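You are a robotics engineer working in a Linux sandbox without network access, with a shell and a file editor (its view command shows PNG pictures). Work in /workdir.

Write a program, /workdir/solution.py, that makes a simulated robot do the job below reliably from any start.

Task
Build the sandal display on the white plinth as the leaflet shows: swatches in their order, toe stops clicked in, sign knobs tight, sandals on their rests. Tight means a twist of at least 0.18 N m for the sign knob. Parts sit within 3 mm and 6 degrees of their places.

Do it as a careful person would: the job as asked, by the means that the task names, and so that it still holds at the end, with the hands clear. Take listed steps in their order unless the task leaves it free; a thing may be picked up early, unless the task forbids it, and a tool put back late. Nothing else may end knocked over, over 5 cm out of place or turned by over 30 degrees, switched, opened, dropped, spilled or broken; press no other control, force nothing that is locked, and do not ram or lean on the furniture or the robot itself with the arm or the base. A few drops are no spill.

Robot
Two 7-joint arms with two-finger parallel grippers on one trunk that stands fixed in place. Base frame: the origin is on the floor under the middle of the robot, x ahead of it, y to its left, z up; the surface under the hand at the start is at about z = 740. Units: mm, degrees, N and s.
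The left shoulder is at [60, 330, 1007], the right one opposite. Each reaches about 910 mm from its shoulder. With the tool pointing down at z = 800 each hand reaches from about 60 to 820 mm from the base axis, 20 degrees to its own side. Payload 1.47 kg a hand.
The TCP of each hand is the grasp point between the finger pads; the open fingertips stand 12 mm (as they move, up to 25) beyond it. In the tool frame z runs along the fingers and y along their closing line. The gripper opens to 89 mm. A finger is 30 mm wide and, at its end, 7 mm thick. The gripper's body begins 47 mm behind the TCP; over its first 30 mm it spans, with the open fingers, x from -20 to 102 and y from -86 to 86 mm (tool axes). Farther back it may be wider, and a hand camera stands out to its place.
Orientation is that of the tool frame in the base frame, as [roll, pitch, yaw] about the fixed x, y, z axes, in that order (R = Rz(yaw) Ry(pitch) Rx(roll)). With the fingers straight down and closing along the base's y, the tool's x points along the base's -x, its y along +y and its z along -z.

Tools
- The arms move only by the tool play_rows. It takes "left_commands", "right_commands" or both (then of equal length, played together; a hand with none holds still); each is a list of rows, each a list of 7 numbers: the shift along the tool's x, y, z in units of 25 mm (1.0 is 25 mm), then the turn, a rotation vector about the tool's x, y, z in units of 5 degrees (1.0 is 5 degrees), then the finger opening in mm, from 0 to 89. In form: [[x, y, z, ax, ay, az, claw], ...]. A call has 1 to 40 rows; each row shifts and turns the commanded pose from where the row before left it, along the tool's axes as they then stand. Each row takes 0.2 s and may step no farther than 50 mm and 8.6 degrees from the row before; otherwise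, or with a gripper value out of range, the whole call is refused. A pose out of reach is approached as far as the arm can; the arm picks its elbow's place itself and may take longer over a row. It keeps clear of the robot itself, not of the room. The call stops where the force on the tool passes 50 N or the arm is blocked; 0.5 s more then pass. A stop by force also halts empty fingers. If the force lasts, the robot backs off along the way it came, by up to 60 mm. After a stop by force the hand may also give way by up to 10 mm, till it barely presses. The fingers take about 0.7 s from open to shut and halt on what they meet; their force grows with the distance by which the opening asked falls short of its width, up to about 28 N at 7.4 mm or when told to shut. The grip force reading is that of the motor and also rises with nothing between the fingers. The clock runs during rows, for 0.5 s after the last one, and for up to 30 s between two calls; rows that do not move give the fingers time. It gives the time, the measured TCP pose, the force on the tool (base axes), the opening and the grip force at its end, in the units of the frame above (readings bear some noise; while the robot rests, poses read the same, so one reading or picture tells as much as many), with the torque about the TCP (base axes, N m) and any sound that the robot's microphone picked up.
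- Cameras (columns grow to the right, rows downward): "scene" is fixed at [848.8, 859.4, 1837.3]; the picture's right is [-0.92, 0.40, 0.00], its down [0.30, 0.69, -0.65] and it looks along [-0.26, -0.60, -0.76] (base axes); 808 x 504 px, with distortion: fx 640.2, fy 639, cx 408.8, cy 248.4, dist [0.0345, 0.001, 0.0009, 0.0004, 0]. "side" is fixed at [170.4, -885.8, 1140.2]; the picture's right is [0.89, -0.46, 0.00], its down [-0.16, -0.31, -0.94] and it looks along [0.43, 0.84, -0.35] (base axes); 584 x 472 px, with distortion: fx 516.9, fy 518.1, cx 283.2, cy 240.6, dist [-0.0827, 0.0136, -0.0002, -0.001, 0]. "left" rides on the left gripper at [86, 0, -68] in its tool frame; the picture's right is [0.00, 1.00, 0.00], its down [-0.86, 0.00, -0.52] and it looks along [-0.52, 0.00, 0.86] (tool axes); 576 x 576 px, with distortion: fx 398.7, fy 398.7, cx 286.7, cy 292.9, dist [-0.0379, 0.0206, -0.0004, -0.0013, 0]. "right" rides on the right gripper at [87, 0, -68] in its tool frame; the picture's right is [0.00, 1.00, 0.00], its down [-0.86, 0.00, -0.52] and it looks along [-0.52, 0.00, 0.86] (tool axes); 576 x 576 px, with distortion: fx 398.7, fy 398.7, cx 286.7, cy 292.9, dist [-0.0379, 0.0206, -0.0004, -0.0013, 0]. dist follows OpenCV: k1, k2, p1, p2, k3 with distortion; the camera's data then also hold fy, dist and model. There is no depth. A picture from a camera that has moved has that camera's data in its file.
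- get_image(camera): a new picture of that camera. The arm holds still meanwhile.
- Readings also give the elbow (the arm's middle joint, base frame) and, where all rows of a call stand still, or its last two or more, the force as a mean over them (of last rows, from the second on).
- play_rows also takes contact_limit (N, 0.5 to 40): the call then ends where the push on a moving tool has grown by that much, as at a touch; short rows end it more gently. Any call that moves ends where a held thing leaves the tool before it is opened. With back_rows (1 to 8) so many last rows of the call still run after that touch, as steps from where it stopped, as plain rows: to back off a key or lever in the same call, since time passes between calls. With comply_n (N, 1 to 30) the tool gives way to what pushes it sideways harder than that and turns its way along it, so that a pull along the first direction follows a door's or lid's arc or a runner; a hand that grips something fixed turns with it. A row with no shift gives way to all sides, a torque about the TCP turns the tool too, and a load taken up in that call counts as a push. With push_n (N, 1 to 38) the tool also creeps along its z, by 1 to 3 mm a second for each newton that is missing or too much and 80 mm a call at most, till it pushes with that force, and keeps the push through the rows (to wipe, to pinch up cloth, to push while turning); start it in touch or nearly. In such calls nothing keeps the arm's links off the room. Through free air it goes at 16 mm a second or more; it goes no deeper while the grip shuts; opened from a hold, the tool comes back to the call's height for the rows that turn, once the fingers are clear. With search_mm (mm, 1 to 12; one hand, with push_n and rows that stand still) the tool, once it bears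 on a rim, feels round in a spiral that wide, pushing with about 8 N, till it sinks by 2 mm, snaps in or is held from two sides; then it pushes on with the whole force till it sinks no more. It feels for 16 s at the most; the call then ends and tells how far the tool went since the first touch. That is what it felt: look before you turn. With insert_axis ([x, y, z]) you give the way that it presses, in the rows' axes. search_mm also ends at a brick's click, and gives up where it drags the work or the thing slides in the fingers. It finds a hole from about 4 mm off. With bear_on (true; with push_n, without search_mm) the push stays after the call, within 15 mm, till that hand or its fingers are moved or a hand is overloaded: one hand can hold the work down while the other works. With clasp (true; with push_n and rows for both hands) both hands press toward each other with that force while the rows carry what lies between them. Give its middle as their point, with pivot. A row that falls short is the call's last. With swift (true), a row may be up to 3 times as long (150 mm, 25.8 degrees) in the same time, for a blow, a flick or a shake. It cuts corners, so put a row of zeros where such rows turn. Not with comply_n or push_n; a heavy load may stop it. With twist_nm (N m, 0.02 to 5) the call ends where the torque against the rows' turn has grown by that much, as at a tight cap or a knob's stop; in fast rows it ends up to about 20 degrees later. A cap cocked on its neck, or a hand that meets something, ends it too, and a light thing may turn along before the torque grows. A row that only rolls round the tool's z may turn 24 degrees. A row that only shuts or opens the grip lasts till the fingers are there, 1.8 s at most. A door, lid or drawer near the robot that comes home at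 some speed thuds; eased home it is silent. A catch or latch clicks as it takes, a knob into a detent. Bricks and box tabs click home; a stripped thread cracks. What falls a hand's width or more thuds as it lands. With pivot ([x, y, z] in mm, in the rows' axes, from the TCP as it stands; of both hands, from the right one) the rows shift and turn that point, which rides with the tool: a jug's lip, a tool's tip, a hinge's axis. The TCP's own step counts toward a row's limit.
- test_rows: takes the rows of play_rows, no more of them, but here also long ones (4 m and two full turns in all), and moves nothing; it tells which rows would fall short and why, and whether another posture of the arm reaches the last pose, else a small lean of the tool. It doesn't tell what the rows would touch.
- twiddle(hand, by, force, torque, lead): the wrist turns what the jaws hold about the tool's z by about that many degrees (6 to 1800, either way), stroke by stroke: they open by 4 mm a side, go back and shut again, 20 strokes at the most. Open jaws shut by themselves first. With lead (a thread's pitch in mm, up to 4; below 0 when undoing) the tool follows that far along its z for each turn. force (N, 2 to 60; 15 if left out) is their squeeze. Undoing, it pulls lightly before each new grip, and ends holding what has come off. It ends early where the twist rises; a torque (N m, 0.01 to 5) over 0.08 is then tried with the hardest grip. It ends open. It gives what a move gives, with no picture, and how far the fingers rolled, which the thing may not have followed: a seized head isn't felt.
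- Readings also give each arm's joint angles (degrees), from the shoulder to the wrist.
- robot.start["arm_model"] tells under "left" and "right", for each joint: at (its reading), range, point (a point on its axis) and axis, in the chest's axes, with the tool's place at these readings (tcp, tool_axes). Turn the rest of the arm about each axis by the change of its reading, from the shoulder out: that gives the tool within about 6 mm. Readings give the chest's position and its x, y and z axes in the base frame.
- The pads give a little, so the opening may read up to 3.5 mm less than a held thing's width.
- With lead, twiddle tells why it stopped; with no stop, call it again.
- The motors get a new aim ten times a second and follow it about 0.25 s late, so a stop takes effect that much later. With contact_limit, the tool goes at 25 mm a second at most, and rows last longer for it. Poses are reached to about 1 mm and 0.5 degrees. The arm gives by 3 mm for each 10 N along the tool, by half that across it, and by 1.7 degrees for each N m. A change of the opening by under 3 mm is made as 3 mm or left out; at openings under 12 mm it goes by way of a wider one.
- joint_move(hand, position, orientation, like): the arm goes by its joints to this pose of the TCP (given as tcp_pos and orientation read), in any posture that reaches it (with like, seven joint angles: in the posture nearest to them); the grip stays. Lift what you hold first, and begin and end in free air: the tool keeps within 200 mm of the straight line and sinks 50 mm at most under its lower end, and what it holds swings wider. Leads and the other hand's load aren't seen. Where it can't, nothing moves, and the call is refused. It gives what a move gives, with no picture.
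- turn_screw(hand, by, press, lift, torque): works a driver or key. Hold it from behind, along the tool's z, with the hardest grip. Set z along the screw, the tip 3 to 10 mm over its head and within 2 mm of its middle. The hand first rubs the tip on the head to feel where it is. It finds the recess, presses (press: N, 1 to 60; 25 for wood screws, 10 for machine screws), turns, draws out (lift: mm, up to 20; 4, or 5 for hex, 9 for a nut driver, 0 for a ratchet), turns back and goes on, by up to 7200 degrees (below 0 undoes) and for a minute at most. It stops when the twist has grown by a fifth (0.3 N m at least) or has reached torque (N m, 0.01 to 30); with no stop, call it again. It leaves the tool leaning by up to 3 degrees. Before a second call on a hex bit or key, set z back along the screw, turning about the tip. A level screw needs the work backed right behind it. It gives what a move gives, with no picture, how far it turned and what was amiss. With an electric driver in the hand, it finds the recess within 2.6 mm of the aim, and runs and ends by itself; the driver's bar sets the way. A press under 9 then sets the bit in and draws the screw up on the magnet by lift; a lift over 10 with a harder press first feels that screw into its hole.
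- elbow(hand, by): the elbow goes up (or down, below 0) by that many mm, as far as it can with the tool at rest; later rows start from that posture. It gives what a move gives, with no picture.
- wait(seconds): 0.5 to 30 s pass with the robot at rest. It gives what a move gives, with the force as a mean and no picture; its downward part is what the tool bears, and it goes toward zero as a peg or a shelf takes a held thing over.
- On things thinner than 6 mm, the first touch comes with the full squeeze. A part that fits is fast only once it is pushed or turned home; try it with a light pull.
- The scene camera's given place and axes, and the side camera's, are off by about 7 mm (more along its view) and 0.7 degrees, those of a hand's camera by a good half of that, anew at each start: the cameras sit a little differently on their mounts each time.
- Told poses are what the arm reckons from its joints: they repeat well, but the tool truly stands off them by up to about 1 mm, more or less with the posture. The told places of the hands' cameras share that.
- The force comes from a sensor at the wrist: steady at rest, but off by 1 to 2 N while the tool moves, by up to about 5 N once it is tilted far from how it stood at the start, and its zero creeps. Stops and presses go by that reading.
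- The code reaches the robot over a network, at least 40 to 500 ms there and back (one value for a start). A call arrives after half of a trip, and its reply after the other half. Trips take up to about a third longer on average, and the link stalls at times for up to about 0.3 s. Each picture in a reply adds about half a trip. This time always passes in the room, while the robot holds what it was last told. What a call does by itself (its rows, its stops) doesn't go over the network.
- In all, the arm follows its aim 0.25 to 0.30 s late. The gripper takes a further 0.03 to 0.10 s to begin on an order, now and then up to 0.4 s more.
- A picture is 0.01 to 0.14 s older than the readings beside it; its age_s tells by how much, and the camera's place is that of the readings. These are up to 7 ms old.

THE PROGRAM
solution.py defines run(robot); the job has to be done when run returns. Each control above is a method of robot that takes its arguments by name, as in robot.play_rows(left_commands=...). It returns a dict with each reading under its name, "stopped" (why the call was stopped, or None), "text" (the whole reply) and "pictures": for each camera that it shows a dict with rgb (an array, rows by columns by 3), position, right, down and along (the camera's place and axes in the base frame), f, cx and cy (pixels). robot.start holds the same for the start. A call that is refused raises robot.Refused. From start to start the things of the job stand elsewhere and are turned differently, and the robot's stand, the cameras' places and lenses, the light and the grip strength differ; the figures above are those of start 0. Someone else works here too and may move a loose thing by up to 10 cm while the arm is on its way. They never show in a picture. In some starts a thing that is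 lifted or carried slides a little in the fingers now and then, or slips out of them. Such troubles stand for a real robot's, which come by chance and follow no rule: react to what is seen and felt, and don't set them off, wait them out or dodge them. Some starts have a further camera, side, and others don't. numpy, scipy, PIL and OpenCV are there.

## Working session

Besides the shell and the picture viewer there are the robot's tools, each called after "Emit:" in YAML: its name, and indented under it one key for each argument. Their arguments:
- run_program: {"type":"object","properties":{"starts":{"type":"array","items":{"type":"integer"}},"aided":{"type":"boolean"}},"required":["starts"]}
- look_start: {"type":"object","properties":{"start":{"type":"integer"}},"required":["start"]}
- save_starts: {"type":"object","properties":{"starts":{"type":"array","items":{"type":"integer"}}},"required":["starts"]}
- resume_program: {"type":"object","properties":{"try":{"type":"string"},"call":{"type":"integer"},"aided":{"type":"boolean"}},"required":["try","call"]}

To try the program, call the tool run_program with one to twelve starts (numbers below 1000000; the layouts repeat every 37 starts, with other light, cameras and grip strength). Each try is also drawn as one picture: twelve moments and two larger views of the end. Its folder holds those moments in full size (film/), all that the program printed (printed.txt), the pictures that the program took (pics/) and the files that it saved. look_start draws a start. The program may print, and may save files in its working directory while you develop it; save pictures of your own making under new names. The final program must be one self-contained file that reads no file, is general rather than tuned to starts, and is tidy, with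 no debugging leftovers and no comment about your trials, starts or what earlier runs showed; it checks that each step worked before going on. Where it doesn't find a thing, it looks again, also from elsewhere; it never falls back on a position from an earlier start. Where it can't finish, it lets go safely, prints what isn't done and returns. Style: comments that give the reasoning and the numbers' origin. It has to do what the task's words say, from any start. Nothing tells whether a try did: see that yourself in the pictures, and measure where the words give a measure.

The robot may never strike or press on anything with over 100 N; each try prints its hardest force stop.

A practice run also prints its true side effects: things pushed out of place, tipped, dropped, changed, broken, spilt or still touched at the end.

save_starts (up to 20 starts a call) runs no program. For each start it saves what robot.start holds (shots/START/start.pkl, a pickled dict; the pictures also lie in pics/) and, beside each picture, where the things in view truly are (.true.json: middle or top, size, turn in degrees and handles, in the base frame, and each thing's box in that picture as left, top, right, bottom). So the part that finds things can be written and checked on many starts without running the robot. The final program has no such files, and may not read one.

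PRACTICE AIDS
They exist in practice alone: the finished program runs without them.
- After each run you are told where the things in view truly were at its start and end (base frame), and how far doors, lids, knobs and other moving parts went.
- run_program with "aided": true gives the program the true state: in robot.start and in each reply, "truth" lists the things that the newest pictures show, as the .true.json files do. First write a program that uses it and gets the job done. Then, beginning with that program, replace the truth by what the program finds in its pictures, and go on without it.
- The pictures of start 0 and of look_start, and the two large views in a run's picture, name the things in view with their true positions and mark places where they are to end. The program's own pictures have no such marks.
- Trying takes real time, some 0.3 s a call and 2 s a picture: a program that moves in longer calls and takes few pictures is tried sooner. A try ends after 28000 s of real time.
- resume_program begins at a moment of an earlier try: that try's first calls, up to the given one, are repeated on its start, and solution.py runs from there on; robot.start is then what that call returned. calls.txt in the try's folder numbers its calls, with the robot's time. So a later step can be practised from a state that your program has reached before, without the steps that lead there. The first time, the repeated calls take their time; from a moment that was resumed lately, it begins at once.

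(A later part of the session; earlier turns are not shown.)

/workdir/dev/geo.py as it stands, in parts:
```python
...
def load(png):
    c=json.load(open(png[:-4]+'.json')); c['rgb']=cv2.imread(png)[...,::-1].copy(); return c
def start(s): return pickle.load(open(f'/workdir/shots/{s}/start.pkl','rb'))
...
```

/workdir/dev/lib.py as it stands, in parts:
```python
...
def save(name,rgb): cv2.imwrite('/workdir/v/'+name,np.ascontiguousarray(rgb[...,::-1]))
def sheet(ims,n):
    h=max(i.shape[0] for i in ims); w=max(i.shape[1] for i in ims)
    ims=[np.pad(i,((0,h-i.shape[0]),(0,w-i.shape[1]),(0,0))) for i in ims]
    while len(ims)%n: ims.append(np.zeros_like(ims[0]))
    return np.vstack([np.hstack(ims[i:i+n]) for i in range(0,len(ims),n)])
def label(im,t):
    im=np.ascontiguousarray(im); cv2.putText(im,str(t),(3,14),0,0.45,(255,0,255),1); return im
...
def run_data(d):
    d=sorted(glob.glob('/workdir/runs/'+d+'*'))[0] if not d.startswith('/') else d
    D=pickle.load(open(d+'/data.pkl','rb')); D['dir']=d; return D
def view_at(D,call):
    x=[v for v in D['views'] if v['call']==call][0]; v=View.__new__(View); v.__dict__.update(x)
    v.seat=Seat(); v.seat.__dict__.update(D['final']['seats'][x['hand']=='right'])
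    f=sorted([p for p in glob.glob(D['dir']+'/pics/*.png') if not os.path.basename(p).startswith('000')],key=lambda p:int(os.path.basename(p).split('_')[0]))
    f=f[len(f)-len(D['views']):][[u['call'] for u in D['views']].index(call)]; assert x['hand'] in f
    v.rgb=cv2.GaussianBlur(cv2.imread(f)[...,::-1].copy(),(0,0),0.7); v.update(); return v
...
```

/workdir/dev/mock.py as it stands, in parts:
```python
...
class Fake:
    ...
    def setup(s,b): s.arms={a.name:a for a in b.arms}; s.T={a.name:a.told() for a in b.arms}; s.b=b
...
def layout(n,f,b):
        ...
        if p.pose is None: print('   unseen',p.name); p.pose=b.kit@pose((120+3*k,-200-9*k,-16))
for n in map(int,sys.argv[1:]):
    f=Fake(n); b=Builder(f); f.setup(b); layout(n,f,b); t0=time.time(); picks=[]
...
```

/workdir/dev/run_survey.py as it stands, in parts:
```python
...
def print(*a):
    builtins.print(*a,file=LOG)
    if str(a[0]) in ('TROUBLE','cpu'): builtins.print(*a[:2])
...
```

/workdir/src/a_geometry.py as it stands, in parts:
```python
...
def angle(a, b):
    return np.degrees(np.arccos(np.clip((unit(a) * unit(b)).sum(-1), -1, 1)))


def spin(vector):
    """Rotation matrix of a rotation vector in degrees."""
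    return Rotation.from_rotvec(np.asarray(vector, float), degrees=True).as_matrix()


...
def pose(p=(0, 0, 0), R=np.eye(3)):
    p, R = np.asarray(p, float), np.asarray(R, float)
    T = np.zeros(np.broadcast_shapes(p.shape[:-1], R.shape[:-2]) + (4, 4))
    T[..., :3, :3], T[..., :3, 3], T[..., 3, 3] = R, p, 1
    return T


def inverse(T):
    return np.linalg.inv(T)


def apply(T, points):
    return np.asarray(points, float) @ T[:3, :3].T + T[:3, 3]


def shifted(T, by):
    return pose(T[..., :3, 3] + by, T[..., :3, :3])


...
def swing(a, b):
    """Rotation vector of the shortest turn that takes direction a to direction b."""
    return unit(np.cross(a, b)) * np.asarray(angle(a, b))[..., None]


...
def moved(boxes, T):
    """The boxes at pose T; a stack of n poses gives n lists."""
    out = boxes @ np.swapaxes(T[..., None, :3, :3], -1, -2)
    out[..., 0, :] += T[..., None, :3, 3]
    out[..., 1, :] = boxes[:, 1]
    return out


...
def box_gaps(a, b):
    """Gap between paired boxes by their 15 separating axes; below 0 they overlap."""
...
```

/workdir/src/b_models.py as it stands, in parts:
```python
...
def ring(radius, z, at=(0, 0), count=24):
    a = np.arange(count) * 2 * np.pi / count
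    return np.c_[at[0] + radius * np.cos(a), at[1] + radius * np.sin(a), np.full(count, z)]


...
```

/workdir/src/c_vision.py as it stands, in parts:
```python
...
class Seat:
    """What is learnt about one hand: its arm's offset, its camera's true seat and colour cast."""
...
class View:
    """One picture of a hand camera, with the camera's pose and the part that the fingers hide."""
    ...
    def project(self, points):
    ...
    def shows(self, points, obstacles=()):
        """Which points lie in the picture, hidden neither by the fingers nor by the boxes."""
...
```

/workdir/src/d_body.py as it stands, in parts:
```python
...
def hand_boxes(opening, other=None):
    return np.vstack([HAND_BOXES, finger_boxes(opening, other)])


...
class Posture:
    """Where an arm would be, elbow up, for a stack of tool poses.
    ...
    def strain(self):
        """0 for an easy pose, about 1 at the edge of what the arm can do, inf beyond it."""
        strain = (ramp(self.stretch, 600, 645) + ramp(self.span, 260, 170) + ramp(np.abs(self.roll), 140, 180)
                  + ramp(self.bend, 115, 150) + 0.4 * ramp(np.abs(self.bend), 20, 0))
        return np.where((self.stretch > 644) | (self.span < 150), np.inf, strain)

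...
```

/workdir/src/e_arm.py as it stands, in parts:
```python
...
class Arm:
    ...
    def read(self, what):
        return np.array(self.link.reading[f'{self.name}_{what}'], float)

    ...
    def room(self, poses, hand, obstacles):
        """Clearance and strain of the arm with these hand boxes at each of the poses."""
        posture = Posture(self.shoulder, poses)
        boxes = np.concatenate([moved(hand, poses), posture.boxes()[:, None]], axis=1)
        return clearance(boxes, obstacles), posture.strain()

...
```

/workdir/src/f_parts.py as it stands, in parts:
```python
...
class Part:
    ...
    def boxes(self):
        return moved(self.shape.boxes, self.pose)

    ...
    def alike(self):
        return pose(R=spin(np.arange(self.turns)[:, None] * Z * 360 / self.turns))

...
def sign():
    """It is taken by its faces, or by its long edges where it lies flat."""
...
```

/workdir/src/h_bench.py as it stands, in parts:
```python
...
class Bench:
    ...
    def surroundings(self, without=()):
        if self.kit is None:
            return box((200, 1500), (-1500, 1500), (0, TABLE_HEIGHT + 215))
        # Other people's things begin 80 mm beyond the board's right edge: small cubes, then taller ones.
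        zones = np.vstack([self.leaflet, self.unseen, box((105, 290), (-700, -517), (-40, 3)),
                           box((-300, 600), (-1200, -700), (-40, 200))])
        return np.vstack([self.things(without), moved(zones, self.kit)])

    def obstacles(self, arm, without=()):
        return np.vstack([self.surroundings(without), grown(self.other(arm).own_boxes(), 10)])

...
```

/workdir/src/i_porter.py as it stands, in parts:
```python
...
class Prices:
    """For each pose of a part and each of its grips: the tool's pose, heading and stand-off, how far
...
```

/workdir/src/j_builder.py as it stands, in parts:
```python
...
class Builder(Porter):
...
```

View /workdir/runs/026_start148/film.png

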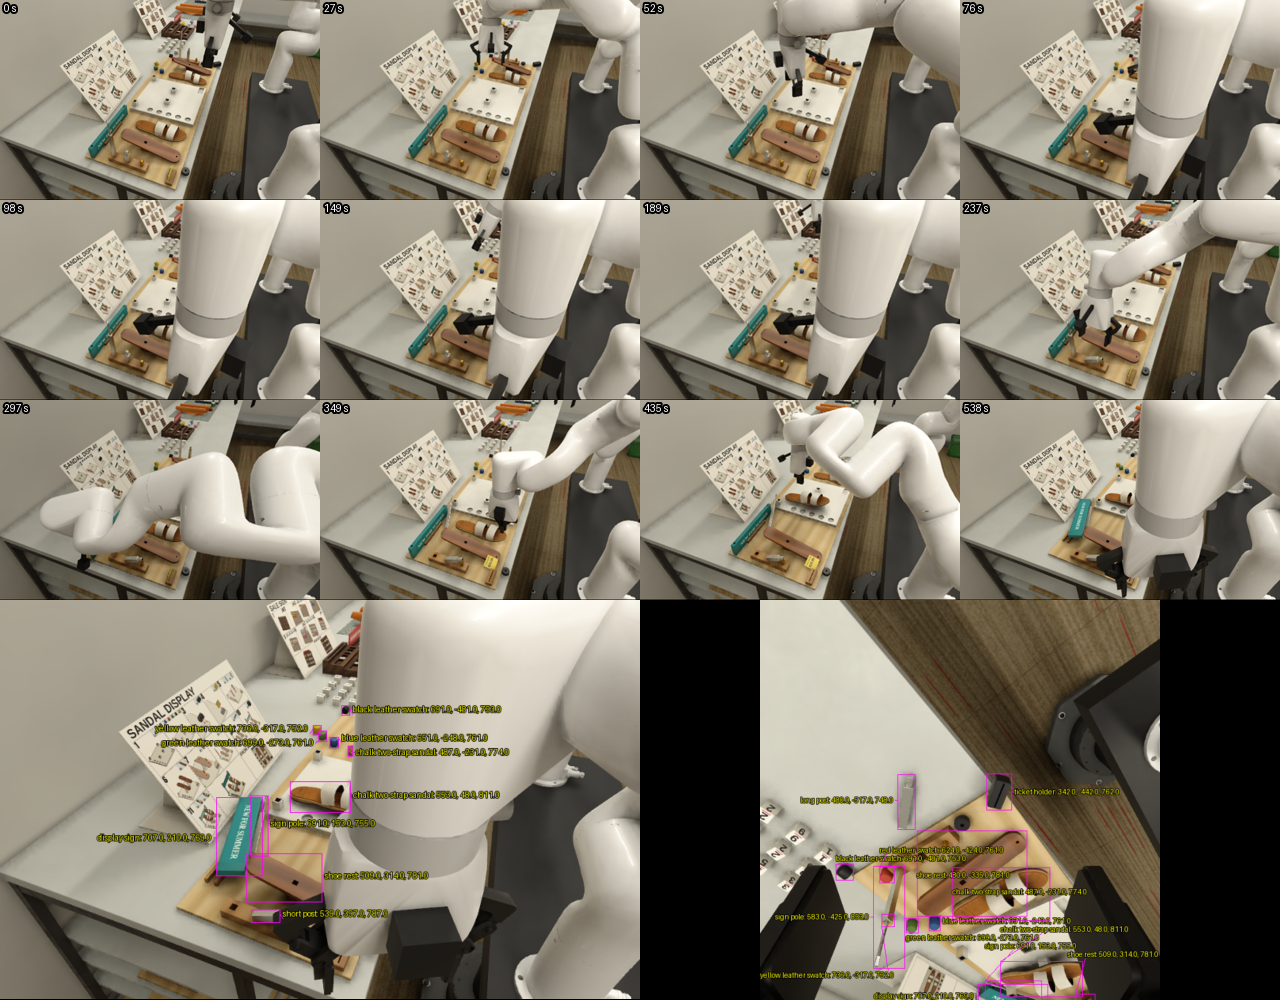

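```bash
cd /workdir; sed -n 260,276p runs/026_start148/calls.txt; python - <<'E'
exec(open('dev/lib.py').read())
D=run_data('026_start148')
K=D['final']['kit']; print(K[:3,3])
prev={}
for v in D['views']:
    if 255<v['call']<281:
        print(v['call'],v['hand'],apply(inverse(K),v['told_tool'][:3,3]))
        print('   ',[(t['name'][:14],np.round(apply(inverse(K),t['centre']),0).tolist(),t['yaw']) for t in v['truth']])
save('a.png',sheet([label(view_at(D,c).rgb,c) for c in (263,266,271,275)],2))
E
```

```text
260 397.6 s get_image
261 397.9 s test_rows
262 399.5 s play_rows
263 399.6 s get_image
264 400.0 s test_rows
265 403.1 s play_rows
266 403.3 s get_image
267 403.6 s test_rows
268 406.3 s play_rows
269 406.5 s test_rows
270 410.1 s play_rows
271 410.3 s get_image
272 410.7 s test_rows
273 413.5 s play_rows
274 414.5 s elbow
275 414.7 s get_image
276 415.9 s test_rows
[545.62  -5.19 764.8 ]
257 right [  60.91 -384.87  240.71]
    [('yellow leather', [204.0, -313.0, -9.0], -66.0), ('black leather ', [152.0, -453.0, -9.0], -174.0), ('green leather ', [183.0, -254.0, -4.0], 122.0), ('red leather sw', [116.0, -407.0, -4.0], -15.0), ('blue leather s', [134.0, -231.0, -4.0], 175.0), ('ticket holder', [-165.0, -438.0, -3.0], -142.0), ('display ticket', [-126.0, 357.0, -5.0], -94.0), ('short post', [-5.0, 409.0, 22.0], 92.0), ('shoe rest', [-32.0, 325.0, 16.0], -180.0), ('sign pole', [143.0, 167.0, 3.0], 90.0), ('chalk two-stra', [-31.0, 221.0, 9.0], -180.0), ('long post', [17.0, -439.0, 35.0], 86.0), ('shoe rest', [-31.0, -325.0, 16.0], -180.0), ('sign pole', [75.0, -410.0, 88.0], 90.0), ('chalk two-stra', [-31.0, -220.0, 9.0], -180.0), ('display sign', [157.0, 305.0, 12.0], -90.0)]
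260 right [ -89.18 -418.74  240.99]
    [('yellow leather', [204.0, -313.0, -9.0], -66.0), ('black leather ', [152.0, -453.0, -9.0], -174.0), ('green leather ', [183.0, -254.0, -4.0], 122.0), ('red leather sw', [116.0, -407.0, -4.0], -15.0), ('blue leather s', [134.0, -231.0, -4.0], 175.0), ('ticket holder', [-165.0, -438.0, -3.0], -142.0), ('display ticket', [-126.0, 357.0, -5.0], -94.0), ('short post', [-5.0, 409.0, 22.0], 92.0), ('shoe rest', [-32.0, 325.0, 16.0], -180.0), ('sign pole', [143.0, 167.0, 3.0], 90.0), ('chalk two-stra', [-31.0, 221.0, 9.0], -180.0), ('long post', [17.0, -439.0, 35.0], 86.0), ('shoe rest', [-31.0, -325.0, 16.0], -180.0), ('sign pole', [75.0, -410.0, 88.0], 90.0), ('chalk two-stra', [-31.0, -220.0, 9.0], -180.0), ('display sign', [157.0, 305.0, 12.0], -90.0)]
263 right [ -33.23 -325.61  222.99]
    [('yellow leather', [204.0, -313.0, -9.0], -66.0), ('black leather ', [152.0, -453.0, -9.0], -174.0), ('green leather ', [183.0, -254.0, -4.0], 122.0), ('red leather sw', [116.0, -407.0, -4.0], -15.0), ('blue leather s', [134.0, -231.0, -4.0], 175.0), ('ticket holder', [-165.0, -438.0, -3.0], -142.0), ('display ticket', [-126.0, 357.0, -5.0], -94.0), ('short post', [-5.0, 409.0, 22.0], 92.0), ('shoe rest', [-32.0, 325.0, 16.0], -180.0), ('sign pole', [143.0, 167.0, 3.0], 90.0), ('chalk two-stra', [-31.0, 221.0, 9.0], -180.0), ('long post', [17.0, -439.0, 35.0], 86.0), ('shoe rest', [-31.0, -325.0, 16.0], -180.0), ('sign pole', [75.0, -410.0, 88.0], 90.0), ('chalk two-stra', [-31.0, -220.0, 9.0], -180.0), ('display sign', [157.0, 305.0, 12.0], -90.0)]
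266 right [  44.79 -434.06  172.7 ]
    [('yellow leather', [204.0, -313.0, -9.0], -66.0), ('black leather ', [152.0, -453.0, -9.0], -174.0), ('green leather ', [183.0, -254.0, -4.0], 122.0), ('red leather sw', [116.0, -407.0, -4.0], -15.0), ('blue leather s', [134.0, -231.0, -4.0], 175.0), ('ticket holder', [-165.0, -438.0, -3.0], -142.0), ('display ticket', [-126.0, 357.0, -5.0], -94.0), ('short post', [-5.0, 409.0, 22.0], 92.0), ('shoe rest', [-32.0, 325.0, 16.0], -180.0), ('sign pole', [143.0, 167.0, 3.0], 90.0), ('chalk two-stra', [-31.0, 221.0, 9.0], -180.0), ('long post', [17.0, -439.0, 35.0], 86.0), ('shoe rest', [-31.0, -325.0, 16.0], -180.0), ('sign pole', [75.0, -410.0, 89.0], 91.0), ('chalk two-stra', [-31.0, -220.0, 9.0], -180.0), ('display sign', [157.0, 305.0, 12.0], -90.0)]
271 left [-50.83 282.79 197.94]
    [('yellow leather', [191.0, -312.0, -13.0], -65.0), ('black leather ', [146.0, -476.0, -12.0], 177.0), ('green leather ', [153.0, -268.0, -4.0], 119.0), ('red leather sw', [79.0, -419.0, -4.0], -18.0), ('blue leather s', [105.0, -243.0, -4.0], 173.0), ('ticket holder', [-203.0, -437.0, -3.0], -144.0), ('display ticket', [-130.0, 355.0, -5.0], -96.0), ('short post', [-7.0, 402.0, 22.0], 90.0), ('shoe rest', [-37.0, 319.0, 16.0], 178.0), ('sign pole', [131.0, 154.0, 3.0], 88.0), ('chalk two-stra', [-41.0, 215.0, 9.0], 177.0), ('long post', [-65.0, -512.0, -17.0], -52.0), ('shoe rest', [-65.0, -330.0, 16.0], 177.0), ('sign pole', [38.0, -420.0, 88.0], 87.0), ('chalk two-stra', [-59.0, -226.0, 9.0], 178.0), ('display sign', [151.0, 291.0, 12.0], -92.0)]
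275 left [ 16.43 101.33 163.82]
    [('yellow leather', [191.0, -312.0, -13.0], -65.0), ('black leather ', [146.0, -476.0, -12.0], 177.0), ('green leather ', [153.0, -268.0, -4.0], 119.0), ('red leather sw', [79.0, -419.0, -4.0], -18.0), ('blue leather s', [105.0, -243.0, -4.0], 173.0), ('ticket holder', [-203.0, -437.0, -3.0], -144.0), ('display ticket', [-130.0, 355.0, -5.0], -96.0), ('short post', [-7.0, 402.0, 22.0], 90.0), ('shoe rest', [-37.0, 319.0, 16.0], 178.0), ('sign pole', [131.0, 154.0, 3.0], 88.0), ('chalk two-stra', [-41.0, 215.0, 9.0], 177.0), ('long post', [-65.0, -512.0, -17.0], -52.0), ('shoe rest', [-65.0, -330.0, 16.0], 177.0), ('sign pole', [38.0, -420.0, 88.0], 87.0), ('chalk two-stra', [-59.0, -226.0, 9.0], 178.0), ('display sign', [151.0, 291.0, 12.0], -92.0)]
280 left [ -6.29 213.27  57.38]
    [('yellow leather', [191.0, -312.0, -13.0], -65.0), ('black leather ', [146.0, -476.0, -12.0], 177.0), ('green leather ', [153.0, -268.0, -4.0], 119.0), ('red leather sw', [79.0, -419.0, -4.0], -18.0), ('blue leather s', [105.0, -243.0, -4.0], 173.0), ('ticket holder', [-203.0, -437.0, -3.0], -144.0), ('display ticket', [-130.0, 355.0, -5.0], -96.0), ('short post', [-7.0, 402.0, 22.0], 90.0), ('shoe rest', [-37.0, 319.0, 16.0], 178.0), ('sign pole', [131.0, 154.0, 3.0], 88.0), ('chalk two-stra', [-41.0, 215.0, 9.0], 177.0), ('long post', [-65.0, -512.0, -17.0], -52.0), ('shoe rest', [-65.0, -330.0, 16.0], 177.0), ('sign pole', [38.0, -420.0, 88.0], 87.0), ('chalk two-stra', [-59.0, -226.0, 9.0], 178.0), ('display sign', [151.0, 291.0, 12.0], -92.0)]
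```

View /workdir/v/a.png

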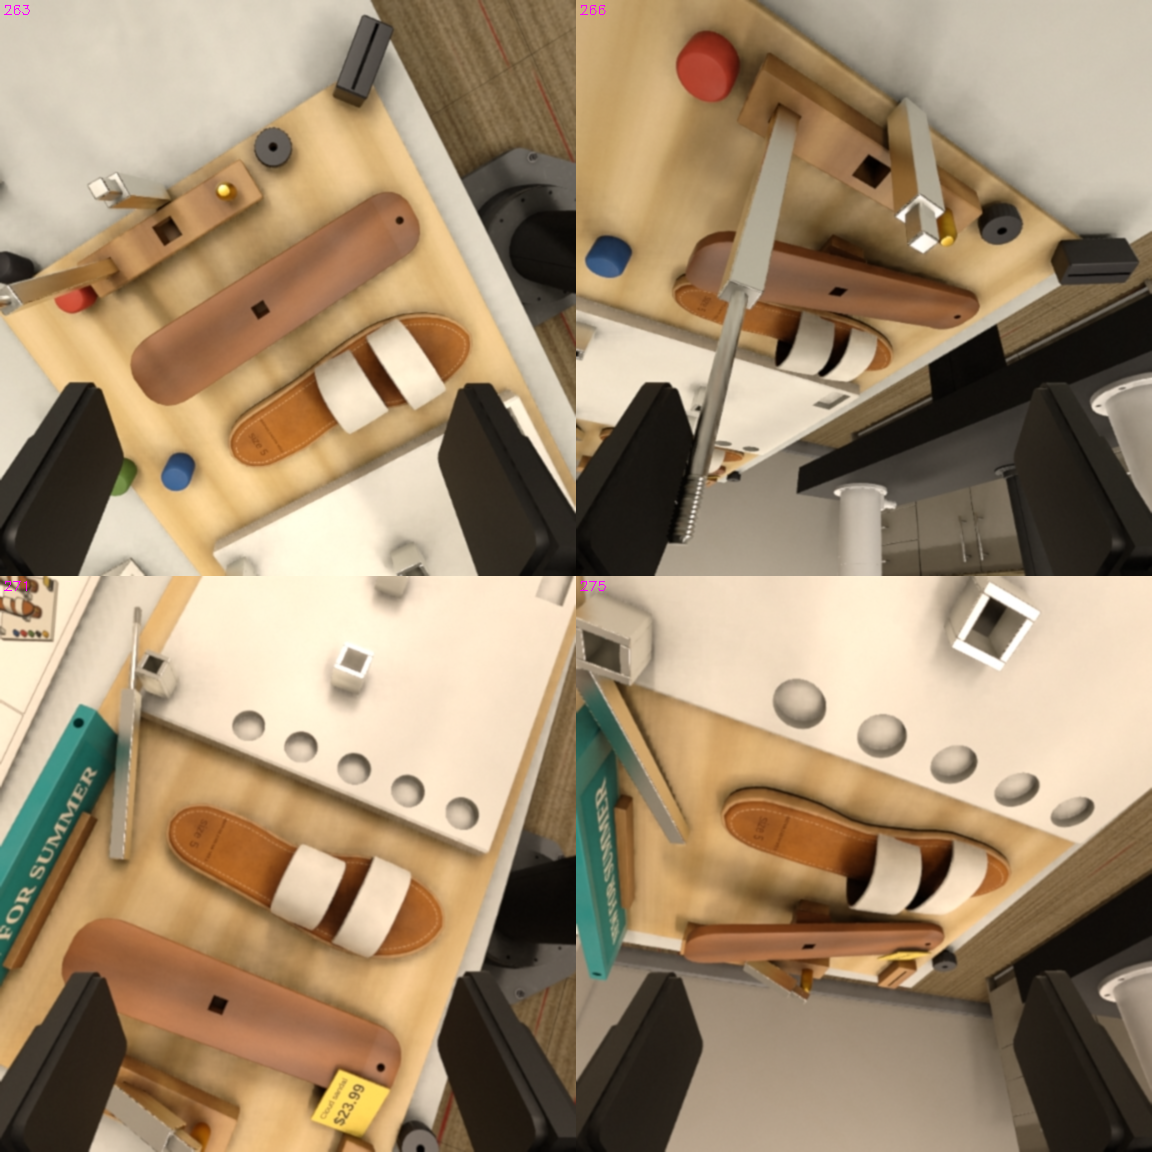

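```bash
cd /workdir; export OMP_NUM_THREADS=1; (V=1 timeout 500 python dev/mock.py 30 35 > /tmp/a.txt 2>&1 & V=1 timeout 500 python dev/mock.py 31 32 > /tmp/b.txt 2>&1; wait); grep -n "FAILED\|^[0-9]\|unseen" /tmp/a.txt /tmp/b.txt | cut -c1-260; python - <<'E'
import glob,json,numpy as np
for n in (4,6,30,31,32,35):
    T={}
    for x in glob.glob(f'/workdir/shots/{n}/pics/*.true.json'):
        for t in json.load(open(x))['things']: T[(t['name'],tuple(t['centre']))]=t
    T=list(T.values()); sp=[t for t in T if t['name']=='sign pole' and t['centre'][1]>0][0]
    k=np.array((sp['centre'][0]-75,sp['centre'][1]-410,765))
    print(n,k,[(t['name'][:9],(np.array(t['centre'])-k).round().astype(int).tolist(),t['tilt']) for t in T if 'swatch' in t['name'] or t['name'] in('ticket holder','display sign')])
E
```

```text
/tmp/a.txt:123:   FAILED swatch 4 of 5 no grip brings the black swatch to its place
/tmp/a.txt:259:30 [595.  45.] cpu 77 t 624 calls 404 20 blswR reswR grswR yeswR tihoR tihoR tic shpoL lopoR shreL shreR tostL tostR sipoL sipoR sig siknL siknL lesaL risaR
/tmp/a.txt:302:   FAILED swatch 2 of 5 no grip brings the red swatch to its place
/tmp/a.txt:422:35 [595. -55.] cpu 69 t 619 calls 388 20 blswR grswR blswR yeswR tihoR tihoR tic shpoL lopoR shreL shreR tostL tostR sipoL sipoR sig siknL siknL lesaL risaR
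/tmp/b.txt:23:   FAILED swatch 3 of 5 no grip brings the green swatch to its place
/tmp/b.txt:126:   FAILED sign the right arm finds no way aside
/tmp/b.txt:147:   FAILED left sign knob the right arm finds no way aside
/tmp/b.txt:193:   FAILED right sign knob the right arm finds no way aside
/tmp/b.txt:209:   FAILED left sandal the right arm finds no way aside
/tmp/b.txt:216:31 [ 545. -105.] cpu 98 t 494 calls 303 17 blswR reswR blswR blswR yeswR tihoR tihoR tic shpoR lopoR shreR shreR tostL tostR sipoL sipoR risaR
/tmp/b.txt:425:   FAILED swatch 4 of 5 no grip brings the black swatch to its place
/tmp/b.txt:442:   FAILED ticket holder no grip brings the ticket holder to its place
/tmp/b.txt:453:   FAILED ticket no grip brings the ticket to its place
/tmp/b.txt:566:32 [595.  45.] cpu 169 t 652 calls 489 20 blswR blswL blswL reswR reswL grswR yeswR shpoL lopoR shreL shreR tostL tostR sipoL sipoR sig siknL siknL lesaL risaR
4 [495.  95. 765.] [('yellow le', [158, -190, -4], 0), ('black lea', [225, -243, -12], 90), ('green lea', [203, -400, -9], 26), ('red leath', [132, -412, -4], 0), ('blue leat', [180, -453, -13], 0), ('ticket ho', [-143, -405, -3], 0), ('display s', [219, 311, -13], 100)]
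6 [595.  -5. 765.] [('yellow le', [136, -203, -4], 0), ('black lea', [216, -243, -12], 90), ('green lea', [119, -422, -4], 0), ('red leath', [189, -410, -4], 0), ('blue leat', [158, -302, -4], 0), ('ticket ho', [-120, -431, -3], 0), ('display s', [125, 332, 12], 0)]
30 [595.  45. 765.] [('yellow le', [184, -279, -4], 0), ('black lea', [115, -402, -4], 0), ('green lea', [164, -233, -4], 0), ('red leath', [25, -455, -13], 0), ('blue leat', [130, -285, -4], 0), ('ticket ho', [-59, -467, -13], 90), ('display s', [158, 305, 12], 0)]
31 [ 545. -105.  765.] [('yellow le', [152, -329, -4], 0), ('black lea', [205, -325, -9], 23), ('green lea', [219, -434, -12], 90), ('red leath', [204, -379, -13], 0), ('blue leat', [182, -97, -4], 0), ('ticket ho', [-170, -468, -13], 90), ('display s', [158, 305, 12], 0)]
32 [595.  45. 765.] [('yellow le', [158, -190, -4], 0), ('black lea', [112, -420, -4], 0), ('green lea', [133, -365, -4], 0), ('red leath', [203, -248, -9], 27), ('blue leat', [210, -347, -12], 90), ('ticket ho', [219, -442, -13], 90), ('display s', [158, 305, 12], 0)]
35 [595. -55. 765.] [('yellow le', [130, -188, -4], 0), ('black lea', [146, -242, -4], 0), ('green lea', [204, -291, -13], 0), ('red leath', [112, -403, -4], 0), ('blue leat', [158, -302, -4], 0), ('ticket ho', [-39, -469, -13], 90), ('display s', [158, 305, 12], 0)]
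```

```bash
cd /workdir; sed -n 10,123p /tmp/a.txt | cut -c1-170 | head -70; sed -n 1,30p /tmp/b.txt | cut -c1-170
```

```text
      touch 2.0 of 8.0 [0. 0. 0.]
      seated -3.0 [-0. -0. -3.] [0. 0. 0.]
    miss red swatch 0.0 0.0 
    miss green swatch 406.4 0.0 
    plan green swatch right 5.7 grip 26 [-4.39  0.   37.62] 10 open 42.0 headings -19 -6 way True
    gripped green swatch 0.0 26 
      touch 2.0 of 8.0 [0. 0. 0.]
      seated -3.0 [ 0.  0. -3.] [0. 0. 0.]
    miss green swatch 0.0 0.0 
    miss black swatch 559.2 0.0 
    plan black swatch right 25.2 grip 26 [14.89  0.   37.62] 10 open 42.0 headings 0 -84 way False
    plan black swatch right 12.0 grip 26 [14.89  0.   34.92] 10 open 42.0 headings 0 4 way False
    plan black swatch right 18.0 grip 26 [14.89  0.   34.92] 10 open 42.0 headings 13 17 way False
    plan black swatch right 21.6 grip 26 [-13.71   0.    36.2 ] 5 open 42.0 headings -133 -108 way False
    plan black swatch right 22.5 grip 26 [13.71  0.   36.2 ] 5 open 42.0 headings 47 45 way False
    plan black swatch right 24.0 grip 26 [13.71  0.   36.2 ] 5 open 42.0 headings -21 -25 way True
      no onward False
    plan black swatch right 24.5 grip 26 [13.71  0.   36.2 ] 5 open 42.0 headings -21 2 way True
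      no onward False
    plan black swatch right 24.6 grip 26 [-13.71   0.    36.2 ] 5 open 42.0 headings 159 155 way False
    plan black swatch right 24.8 grip 26 [13.71  0.   36.2 ] 5 open 42.0 headings -21 -54 way True
      no onward False
    plan black swatch right 25.0 grip 26 [14.89  0.   30.92] 10 open 42.0 headings 13 30 way False
    plan black swatch right 25.2 grip 26 [13.71  0.   36.2 ] 5 open 42.0 headings -21 30 way False
    plan black swatch right 28.5 grip 26 [-13.71   0.    36.2 ] 5 open 42.0 headings -146 -108 way False
    plan black swatch right 37.3 grip 26 [14.89  0.   30.92] 10 open 42.0 headings 0 30 way False
    plan black swatch right 39.2 grip 26 [13.71  0.   36.2 ] 5 open 42.0 headings 34 31 way False
    plan black swatch right 46.0 grip 26 [15.89  0.   35.92] 10 open 42.0 headings 7 30 way False
    plan black swatch right 54.8 grip 26 [15.89  0.   35.92] 10 open 42.0 headings 6 30 way False
    plan black swatch right 63.7 grip 26 [14.89  0.   37.62] 10 open 42.0 headings 13 30 way False
    plan black swatch right 25.1 grip 26 [14.89  0.   37.62] 10 open 42.0 headings 0 -84 way False
    plan black swatch right 31.5 grip 26 [14.89  0.   37.62] 10 open 42.0 headings 13 -84 way False
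    TROUBLE no grip brings the black swatch to its place
    miss black swatch 559.2 0.0 
    plan black swatch right 25.1 grip 26 [14.89  0.   37.62] 10 open 42.0 headings 0 -84 way False
    plan black swatch right 11.9 grip 26 [14.89  0.   34.92] 10 open 42.0 headings 0 4 way False
    plan black swatch right 17.9 grip 26 [14.89  0.   34.92] 10 open 42.0 headings 13 17 way False
    plan black swatch right 21.6 grip 26 [-13.71   0.    36.2 ] 5 open 42.0 headings -133 -108 way False
    plan black swatch right 22.4 grip 26 [13.71  0.   36.2 ] 5 open 42.0 headings 47 45 way False
    plan black swatch right 24.0 grip 26 [13.71  0.   36.2 ] 5 open 42.0 headings -21 -25 way False
    plan black swatch right 24.6 grip 26 [-13.71   0.    36.2 ] 5 open 42.0 headings 159 155 way False
    plan black swatch right 24.7 grip 26 [14.89  0.   30.92] 10 open 42.0 headings 13 17 way False
    plan black swatch right 28.6 grip 26 [-13.71   0.    36.2 ] 5 open 42.0 headings -146 -108 way False
    plan black swatch right 36.6 grip 26 [14.89  0.   30.92] 10 open 42.0 headings 0 4 way False
    plan black swatch right 39.2 grip 26 [13.71  0.   36.2 ] 5 open 42.0 headings 34 31 way False
    plan black swatch right 45.4 grip 26 [15.89  0.   35.92] 10 open 42.0 headings 7 5 way False
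    plan black swatch right 54.2 grip 26 [15.89  0.   35.92] 10 open 42.0 headings 6 5 way False
    plan black swatch right 63.3 grip 26 [14.89  0.   37.62] 10 open 42.0 headings 0 4 way False
    plan black swatch right 69.3 grip 26 [14.89  0.   37.62] 10 open 42.0 headings 13 17 way False
    plan black swatch right 77.4 grip 26 [15.89  0.   35.92] 10 open 42.0 headings -6 -8 way False
    plan black swatch right 25.1 grip 26 [14.89  0.   37.62] 10 open 42.0 headings 0 -84 way False
    plan black swatch right 31.5 grip 26 [14.89  0.   37.62] 10 open 42.0 headings 13 -84 way False
    TROUBLE no grip brings the black swatch to its place
    miss black swatch 559.2 0.0 
    plan black swatch right 25.1 grip 26 [14.89  0.   37.62] 10 open 42.0 headings 0 -84 way False
    plan black swatch right 11.9 grip 26 [14.89  0.   34.92] 10 open 42.0 headings 0 4 way False
    plan black swatch right 17.9 grip 26 [14.89  0.   34.92] 10 open 42.0 headings 13 17 way False
    plan black swatch right 21.6 grip 26 [-13.71   0.    36.2 ] 5 open 42.0 headings -133 -108 way False
    plan black swatch right 22.4 grip 26 [13.71  0.   36.2 ] 5 open 42.0 headings 47 45 way False
    plan black swatch right 24.0 grip 26 [13.71  0.   36.2 ] 5 open 42.0 headings -21 -25 way False
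    plan black swatch right 24.6 grip 26 [-13.71   0.    36.2 ] 5 open 42.0 headings 159 155 way False
    plan black swatch right 24.7 grip 26 [14.89  0.   30.92] 10 open 42.0 headings 13 17 way False
    plan black swatch right 28.6 grip 26 [-13.71   0.    36.2 ] 5 open 42.0 headings -146 -108 way False
    plan black swatch right 36.6 grip 26 [14.89  0.   30.92] 10 open 42.0 headings 0 4 way False
    plan black swatch right 39.2 grip 26 [13.71  0.   36.2 ] 5 open 42.0 headings 34 31 way False
    plan black swatch right 45.4 grip 26 [15.89  0.   35.92] 10 open 42.0 headings 7 5 way False
    plan black swatch right 54.2 grip 26 [15.89  0.   35.92] 10 open 42.0 headings 6 5 way False
    plan black swatch right 63.3 grip 26 [14.89  0.   37.62] 10 open 42.0 headings 0 4 way False
    plan black swatch right 69.3 grip 26 [14.89  0.   37.62] 10 open 42.0 headings 13 17 way False
    plan black swatch right 77.4 grip 26 [15.89  0.   35.92] 10 open 42.0 headings -6 -8 way False
    miss blue swatch 251.7 0.0 
    plan blue swatch right 3.7 grip 26 [-3.79  0.   37.9 ] 5 open 42.0 headings 147 146 way True
    gripped blue swatch 0.0 26 
      touch 2.0 of 8.0 [0. 0. 0.]
      seated -3.0 [ 0.  0. -3.] [0. 0. 0.]
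    miss blue swatch 0.0 0.0 
    miss red swatch 536.8 0.0 
    plan red swatch right 7.1 grip 26 [ 3.79  0.   37.9 ] 5 open 42.0 headings 1 -3 way True
    gripped red swatch 0.0 26 
      touch 2.0 of 8.0 [0. 0. 0.]
      seated -3.0 [-0. -0. -3.] [0. 0. 0.]
    miss red swatch 0.0 0.0 
    miss green swatch 611.0 90.0 
    TROUBLE no grip brings the green swatch to its place
    miss green swatch 611.0 90.0 
    TROUBLE no grip brings the green swatch to its place
    miss green swatch 611.0 90.0 
    TROUBLE no grip brings the green swatch to its place
    miss green swatch 611.0 90.0 
    TROUBLE no grip brings the green swatch to its place
    miss green swatch 611.0 90.0 
    TROUBLE no grip brings the green swatch to its place
   FAILED swatch 3 of 5 no grip brings the green swatch to its place
    miss black swatch 530.1 23.0 
    plan black swatch right 5.5 grip 26 [-9.58  0.   34.44] 38 open 42.0 headings 24 25 way True
    gripped black swatch 0.0 26 
      touch -6.0 of 0.0 [0. 0. 0.]
      seated -6.0 [-0.  0. -6.] [0. 0. 0.]
    miss black swatch 58.9 0.0 
    plan black swatch right 2.3 grip 26 [ 0.  0. 38.] 0 open 42.0 headings 105 105 way True
```

```bash
cd /workdir; python - <<'E'
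s=open('dev/mock.py').read()
s=s.replace("for n in map(int,sys.argv[1:]):","for n in map(int,sys.argv[1:] if 'NOMAIN' not in globals() else []):")
open('dev/mock.py','w').write(s)
E
cat > /tmp/t1.py <<'E'
NOMAIN=1
exec(open('/workdir/dev/mock.py').read())
n=int(sys.argv[1]); f=Fake(n); b=Builder(f); f.setup(b); layout(n,f,b); part=b.swatches[sys.argv[2]]
arm=b.right; obstacles=b.surroundings([part]); starts=part.pose@part.alike()
picks=starts[:,None]@np.array([g.closing_in for g in part.grips]); P=Prices(arm,part,picks,((16,0),(8,4)),obstacles)
c=P.cost+[g.cost for g in part.grips]; print(np.isfinite(c).sum())
for idx in np.argsort(c,axis=None)[:14]:
    i,k=np.unravel_index(idx,c.shape); T=shifted(picks[i,k],P.back[i,k]); hand=hand_boxes(P.opening[i,k])
    print(round(c[i,k],1),'head',round(P.heading[i,k]),'z',T[:3,2],'open',P.opening[i,k],'back',P.back[i,k].round())
    for way in (Z,-T[:3,2]):
        g,s=arm.room(shifted(T,np.arange(0,240,20)[:,None]*way),hand,b.obstacles(arm)); print('     ',g.round().astype(int),s.round(1))
E
python /tmp/t1.py 30 black
```

```text
15
9.9 head 13 z [-0.17 -0.04 -0.98] open 42.0 back [ 8.  2. 44.]
      [14 14 14 19 25 25 25 25 25 25 25 25] [0.9 inf inf inf inf inf inf inf inf inf inf inf]
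      [14 17 21 24 25 25 25 25 25 25 25 25] [0.9 inf inf inf inf inf inf inf inf inf inf inf]
10.1 head 0 z [-0.17  0.   -0.98] open 42.0 back [ 0.  0. 45.]
      [ 6  6  6 18 25 25 25 25 25 25 25 25] [0.8 0.9 1.  inf inf inf inf inf inf inf inf inf]
      [ 6 10 13 19 25 25 25 25 25 25 25 25] [0.8 1.  inf inf inf inf inf inf inf inf inf inf]
10.5 head 13 z [-0.17 -0.04 -0.98] open 42.0 back [ 8.  2. 44.]
      [14 14 14 23 25 25 25 25 25 25 25 25] [ 1. inf inf inf inf inf inf inf inf inf inf inf]
      [14 17 21 24 25 25 25 25 25 25 25 25] [ 1. inf inf inf inf inf inf inf inf inf inf inf]
10.6 head 0 z [-0.17  0.   -0.98] open 42.0 back [ 0.  0. 45.]
      [ 6  6  6 22 25 25 25 25 25 25 25 25] [0.8 0.9 inf inf inf inf inf inf inf inf inf inf]
      [ 6 10 13 23 25 25 25 25 25 25 25 25] [0.8 inf inf inf inf inf inf inf inf inf inf inf]
16.9 head -21 z [-0.13 -0.14 -0.98] open 42.0 back [ 6.  7. 44.]
      [18 18 21 22 25 25 25 25 25 25 25 25] [0.7 0.7 0.8 0.9 inf inf inf inf inf inf inf inf]
      [18 20 23 25 25 25 25 25 25 25 25 25] [0.7 0.8 0.9 inf inf inf inf inf inf inf inf inf]
19.5 head 34 z [-0.16  0.11 -0.98] open 42.0 back [ 7. -5. 44.]
      [16 16 16 22 25 25 25 25 25 25 25 25] [0.9 inf inf inf inf inf inf inf inf inf inf inf]
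      [16 19 23 25 25 25 25 25 25 25 25 25] [0.9 inf inf inf inf inf inf inf inf inf inf inf]
19.8 head 13 z [-0.17 -0.04 -0.98] open 42.0 back [ 8.  2. 44.]
      [14 14 14 25 25 25 25 25 25 25 25 25] [ 1. inf inf inf inf inf inf inf inf inf inf inf]
      [14 17 21 25 25 25 25 25 25 25 25 25] [ 1. inf inf inf inf inf inf inf inf inf inf inf]
20.0 head 0 z [-0.17  0.   -0.98] open 42.0 back [ 0.  0. 45.]
      [ 6  6  6 25 25 25 25 25 25 25 25 25] [0.9 0.9 inf inf inf inf inf inf inf inf inf inf]
      [ 6 10 13 25 25 25 25 25 25 25 25 25] [0.9 inf inf inf inf inf inf inf inf inf inf inf]
20.0 head 7 z [-0.12 -0.21 -0.97] open 42.0 back [ 6.  9. 44.]
      [15 15 15 25 25 25 25 25 25 25 25 25] [0.7 0.7 0.8 0.9 inf inf inf inf inf inf inf inf]
      [15 18 22 25 25 25 25 25 25 25 25 25] [0.7 0.8 0.9 inf inf inf inf inf inf inf inf inf]
20.6 head -133 z [-0.18  0.06 -0.98] open 42.0 back [ 0.  0. 45.]
      [11 11 15 16 18 25 25 25 25 25 25 25] [0.9 0.9 inf inf inf inf inf inf inf inf inf inf]
      [11 13 16 20 24 25 25 25 25 25 25 25] [0.9 inf inf inf inf inf inf inf inf inf inf inf]
20.6 head 47 z [-0.18  0.06 -0.98] open 42.0 back [ 0.  0. 45.]
      [11 11 15 18 18 25 25 25 25 25 25 25] [0.9 0.9 inf inf inf inf inf inf inf inf inf inf]
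      [11 13 16 23 25 25 25 25 25 25 25 25] [0.9 inf inf inf inf inf inf inf inf inf inf inf]
21.0 head -146 z [-0.16  0.11 -0.98] open 42.0 back [ 7. -5. 44.]
      [ 9  9  9  9 22 25 25 25 25 25 25 25] [1.1 inf inf inf inf inf inf inf inf inf inf inf]
      [ 9 11 13 17 22 25 25 25 25 25 25 25] [1.1 inf inf inf inf inf inf inf inf inf inf inf]
21.3 head 159 z [-0.13 -0.14 -0.98] open 42.0 back [ 6.  7. 44.]
      [13 14 14 14 23 25 25 25 25 25 25 25] [1.2 1.3 1.4 1.5 inf inf inf inf inf inf inf inf]
      [13 17 20 23 25 25 25 25 25 25 25 25] [1.2 1.4 1.5 inf inf inf inf inf inf inf inf inf]
22.2 head -6 z [-0.17 -0.17 -0.97] open 42.0 back [ 0.  0. 45.]
      [ 7  7  7 25 25 25 25 25 25 25 25 25] [0.9 0.9 inf inf inf inf inf inf inf inf inf inf]
      [ 7 11 14 25 25 25 25 25 25 25 25 25] [0.9 inf inf inf inf inf inf inf inf inf inf inf]
```

```bash
cd /workdir; cat > /tmp/t2.py <<'E'
NOMAIN=1
exec(open('/workdir/dev/mock.py').read())
n=int(sys.argv[1]); f=Fake(n); b=Builder(f); f.setup(b); layout(n,f,b); part=[p for p in b.parts if sys.argv[2] in p.name][0]
for p in b.parts:
    if any(w in p.name for w in sys.argv[3:]): p.pose=None
arm=b.right; obstacles=b.surroundings([part]); starts=part.pose@part.alike(); print(part.pose)
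picks=starts[:,None]@np.array([g.closing_in for g in part.grips]); P=Prices(arm,part,picks,((16,0),(8,4)),obstacles)
T=picks.reshape(-1,4,4); st=Posture(arm.shoulder,T).strain(); ok=np.isfinite(st)&(T[:,2,2]<0.1); print(ok.sum(),np.isfinite(P.cost).sum())
w=np.tile([g.width for g in part.grips],len(starts))
res=[]
for k in np.nonzero(ok)[0]:
    hb=np.vstack([moved(hand_boxes(w[k],w[k]+8),T[k]),Posture(arm.shoulder,T[k][None]).boxes()])
    G=box_gaps(np.repeat(hb,len(obstacles),0),np.tile(obstacles,(len(hb),1,1))).reshape(len(hb),-1)
    i,j=np.unravel_index(G.argmin(),G.shape); res.append((G.min(),k,i,j))
res.sort(reverse=True)
for g,k,i,j in res[:14]: print(round(g,1),'w',w[k],'z',T[k][:3,2],'x',T[k][:3,0],'handbox',i,'obst',j,apply(inverse(b.kit),obstacles[j,0]),round(st[k],2))
E
python /tmp/t2.py 31 green blue red; python /tmp/t2.py 32 holder swatch
```

```text
[[  -0.     -0.      1.    752.05]
 [   0.     -1.      0.   -539.  ]
 [   1.      0.      0.    753.  ]
 [   0.      0.      0.      1.  ]]
1648 6
5.2 w 24 z [-0.   -0.5  -0.87] x [-0.   -0.87  0.5 ] handbox 6 obst 0 [150.    0.  -62.5] 0.76
4.5 w 24 z [-0.   -0.71 -0.71] x [-0.   -0.71  0.71] handbox 6 obst 0 [150.    0.  -62.5] 0.73
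4.3 w 24 z [-0.   -0.26 -0.97] x [-0.   -0.97  0.26] handbox 14 obst 50 [  75.  -410.   155.5] 0.97
4.3 w 24 z [-0.   -0.26 -0.97] x [-0.   -0.97  0.26] handbox 6 obst 0 [150.    0.  -62.5] 0.93
2.2 w 24 z [-0.   -0.26 -0.97] x [-0.   -0.97  0.26] handbox 6 obst 0 [150.    0.  -62.5] 0.9
2.0 w 24 z [-0.   -0.26 -0.97] x [-0.   -0.97  0.26] handbox 14 obst 50 [  75.  -410.   155.5] 0.97
1.7 w 24 z [-0.   -0.5  -0.87] x [-0.   -0.87  0.5 ] handbox 6 obst 0 [150.    0.  -62.5] 0.77
1.7 w 24 z [-0.   -0.71 -0.71] x [-0.   -0.71  0.71] handbox 10 obst 0 [150.    0.  -62.5] 0.74
1.2 w 26 z [ 0.21  0.25 -0.94] x [ 0.98 -0.05  0.2 ] handbox 14 obst 50 [  75.  -410.   155.5] 0.7
1.2 w 26 z [ 0.21  0.25 -0.94] x [-0.98  0.05 -0.2 ] handbox 14 obst 50 [  75.  -410.   155.5] 1.02
1.2 w 24 z [-0.   -0.5  -0.87] x [-0.   -0.87  0.5 ] handbox 6 obst 0 [150.    0.  -62.5] 0.74
1.0 w 26 z [-0.   -0.26 -0.97] x [-1.  0. -0.] handbox 6 obst 0 [150.    0.  -62.5] 1.75
1.0 w 26 z [-0.   -0.26 -0.97] x [-1.  0. -0.] handbox 6 obst 0 [150.    0.  -62.5] 1.7
1.0 w 26 z [-0.   -0.26 -0.97] x [-1.  0. -0.] handbox 6 obst 0 [150.    0.  -62.5] 1.62
[[   0.      0.37    0.93  801.95]
 [  -0.      0.93   -0.37 -392.13]
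 [  -1.      0.      0.    752.  ]
 [   0.      0.      0.      1.  ]]
270 0
-2.2 w 50 z [ 0.19 -0.08 -0.98] x [-0.91  0.37 -0.21] handbox 14 obst 41 [  75.  -410.   155.5] 1.24
-2.2 w 50 z [ 0.19 -0.08 -0.98] x [ 0.91 -0.37  0.21] handbox 14 obst 41 [  75.  -410.   155.5] 0.73
-2.8 w 50 z [ 0.19 -0.08 -0.98] x [-0.91  0.37 -0.21] handbox 14 obst 41 [  75.  -410.   155.5] 1.15
-2.8 w 50 z [ 0.19 -0.08 -0.98] x [ 0.91 -0.37  0.21] handbox 14 obst 41 [  75.  -410.   155.5] 0.64
-3.3 w 50 z [ 0.19 -0.08 -0.98] x [-0.91  0.37 -0.21] handbox 14 obst 41 [  75.  -410.   155.5] 1.1
-3.3 w 50 z [ 0.19 -0.08 -0.98] x [ 0.91 -0.37  0.21] handbox 14 obst 41 [  75.  -410.   155.5] 0.59
-7.9 w 50 z [ 0.19 -0.08 -0.98] x [-0.91  0.37 -0.21] handbox 14 obst 41 [  75.  -410.   155.5] 1.24
-7.9 w 50 z [ 0.19 -0.08 -0.98] x [ 0.91 -0.37  0.21] handbox 14 obst 41 [  75.  -410.   155.5] 0.73
-8.6 w 50 z [ 0.19 -0.08 -0.98] x [-0.91  0.37 -0.21] handbox 14 obst 41 [  75.  -410.   155.5] 1.15
-8.6 w 50 z [ 0.19 -0.08 -0.98] x [ 0.91 -0.37  0.21] handbox 14 obst 41 [  75.  -410.   155.5] 0.64
-9.1 w 50 z [ 0.19 -0.08 -0.98] x [-0.91  0.37 -0.21] handbox 14 obst 41 [  75.  -410.   155.5] 1.1
-9.1 w 50 z [ 0.19 -0.08 -0.98] x [ 0.91 -0.37  0.21] handbox 14 obst 41 [  75.  -410.   155.5] 0.59
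-10.3 w 50 z [ 0.19 -0.08 -0.98] x [-0.91  0.37 -0.21] handbox 14 obst 41 [  75.  -410.   155.5] 1.0
-10.3 w 50 z [ 0.19 -0.08 -0.98] x [ 0.91 -0.37  0.21] handbox 14 obst 41 [  75.  -410.   155.5] 0.5
```

```bash
cd /workdir; cat > /tmp/t3.py <<'E'
exec(open('/workdir/dev/lib.py').read())
ims=[]
for n in range(37):
    S=pickle.load(open(f'/workdir/shots/{n}/start.pkl','rb'))
    for cam in S['pictures']:
        if cam in('left','right'): continue
        v=View(S['pictures'][cam],pose((0,0,-5000)),89,Seat()); v.open[:]=1
        for h in('left','right'):
            m=S['arm_model'][h]; C=np.array(S['chest position']); A=np.array(m['axis'])@np.array(S['chest axes']); Pt=C+np.array(m['point'])@np.array(S['chest axes'])
            w=Pt[5]
            if not v.shows(w[None])[0] or (np.abs(v.project(w[None])[0]-v.centre)>v.centre-45).any(): continue
            c=v.project(w[None])[0]; d=np.linalg.norm(w-v.eye); rr=170*v.focal[0]/d; s=200/rr; M=np.array([[s,0,200-s*c[0]],[0,s,200-s*c[1]]])
            im=cv2.warpAffine(S['pictures'][cam]['rgb'],M,(400,400),flags=cv2.INTER_CUBIC)
            def line(P,col):
                q=v.project(P)@M[:,:2].T+M[:,2]; cv2.polylines(im,[q.round().astype(np.int32)],False,col,1,cv2.LINE_AA)
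            R=spin(swing(Z,A[5]))
            for t,col in((-60,(255,0,0)),(0,(0,160,0)),(60,(0,0,255))): line(w+np.vstack([ring(42,t),ring(42,t)[:1]])@R.T,col)
            line(np.array([w,w-A[4]*200*np.sign(A[4]@(w-Pt[3]))]),(255,0,255))
            ims.append((d,label(im,'%d %s %s d%.0f ax%.0f'%(n,cam,h,d,angle(A[5],w-v.eye)))))
print(len(ims)); ims.sort(key=lambda x:x[0]); save('a.png',sheet([i for _,i in ims[:24:2]],4))
E
python /tmp/t3.py
```

```text
25
```

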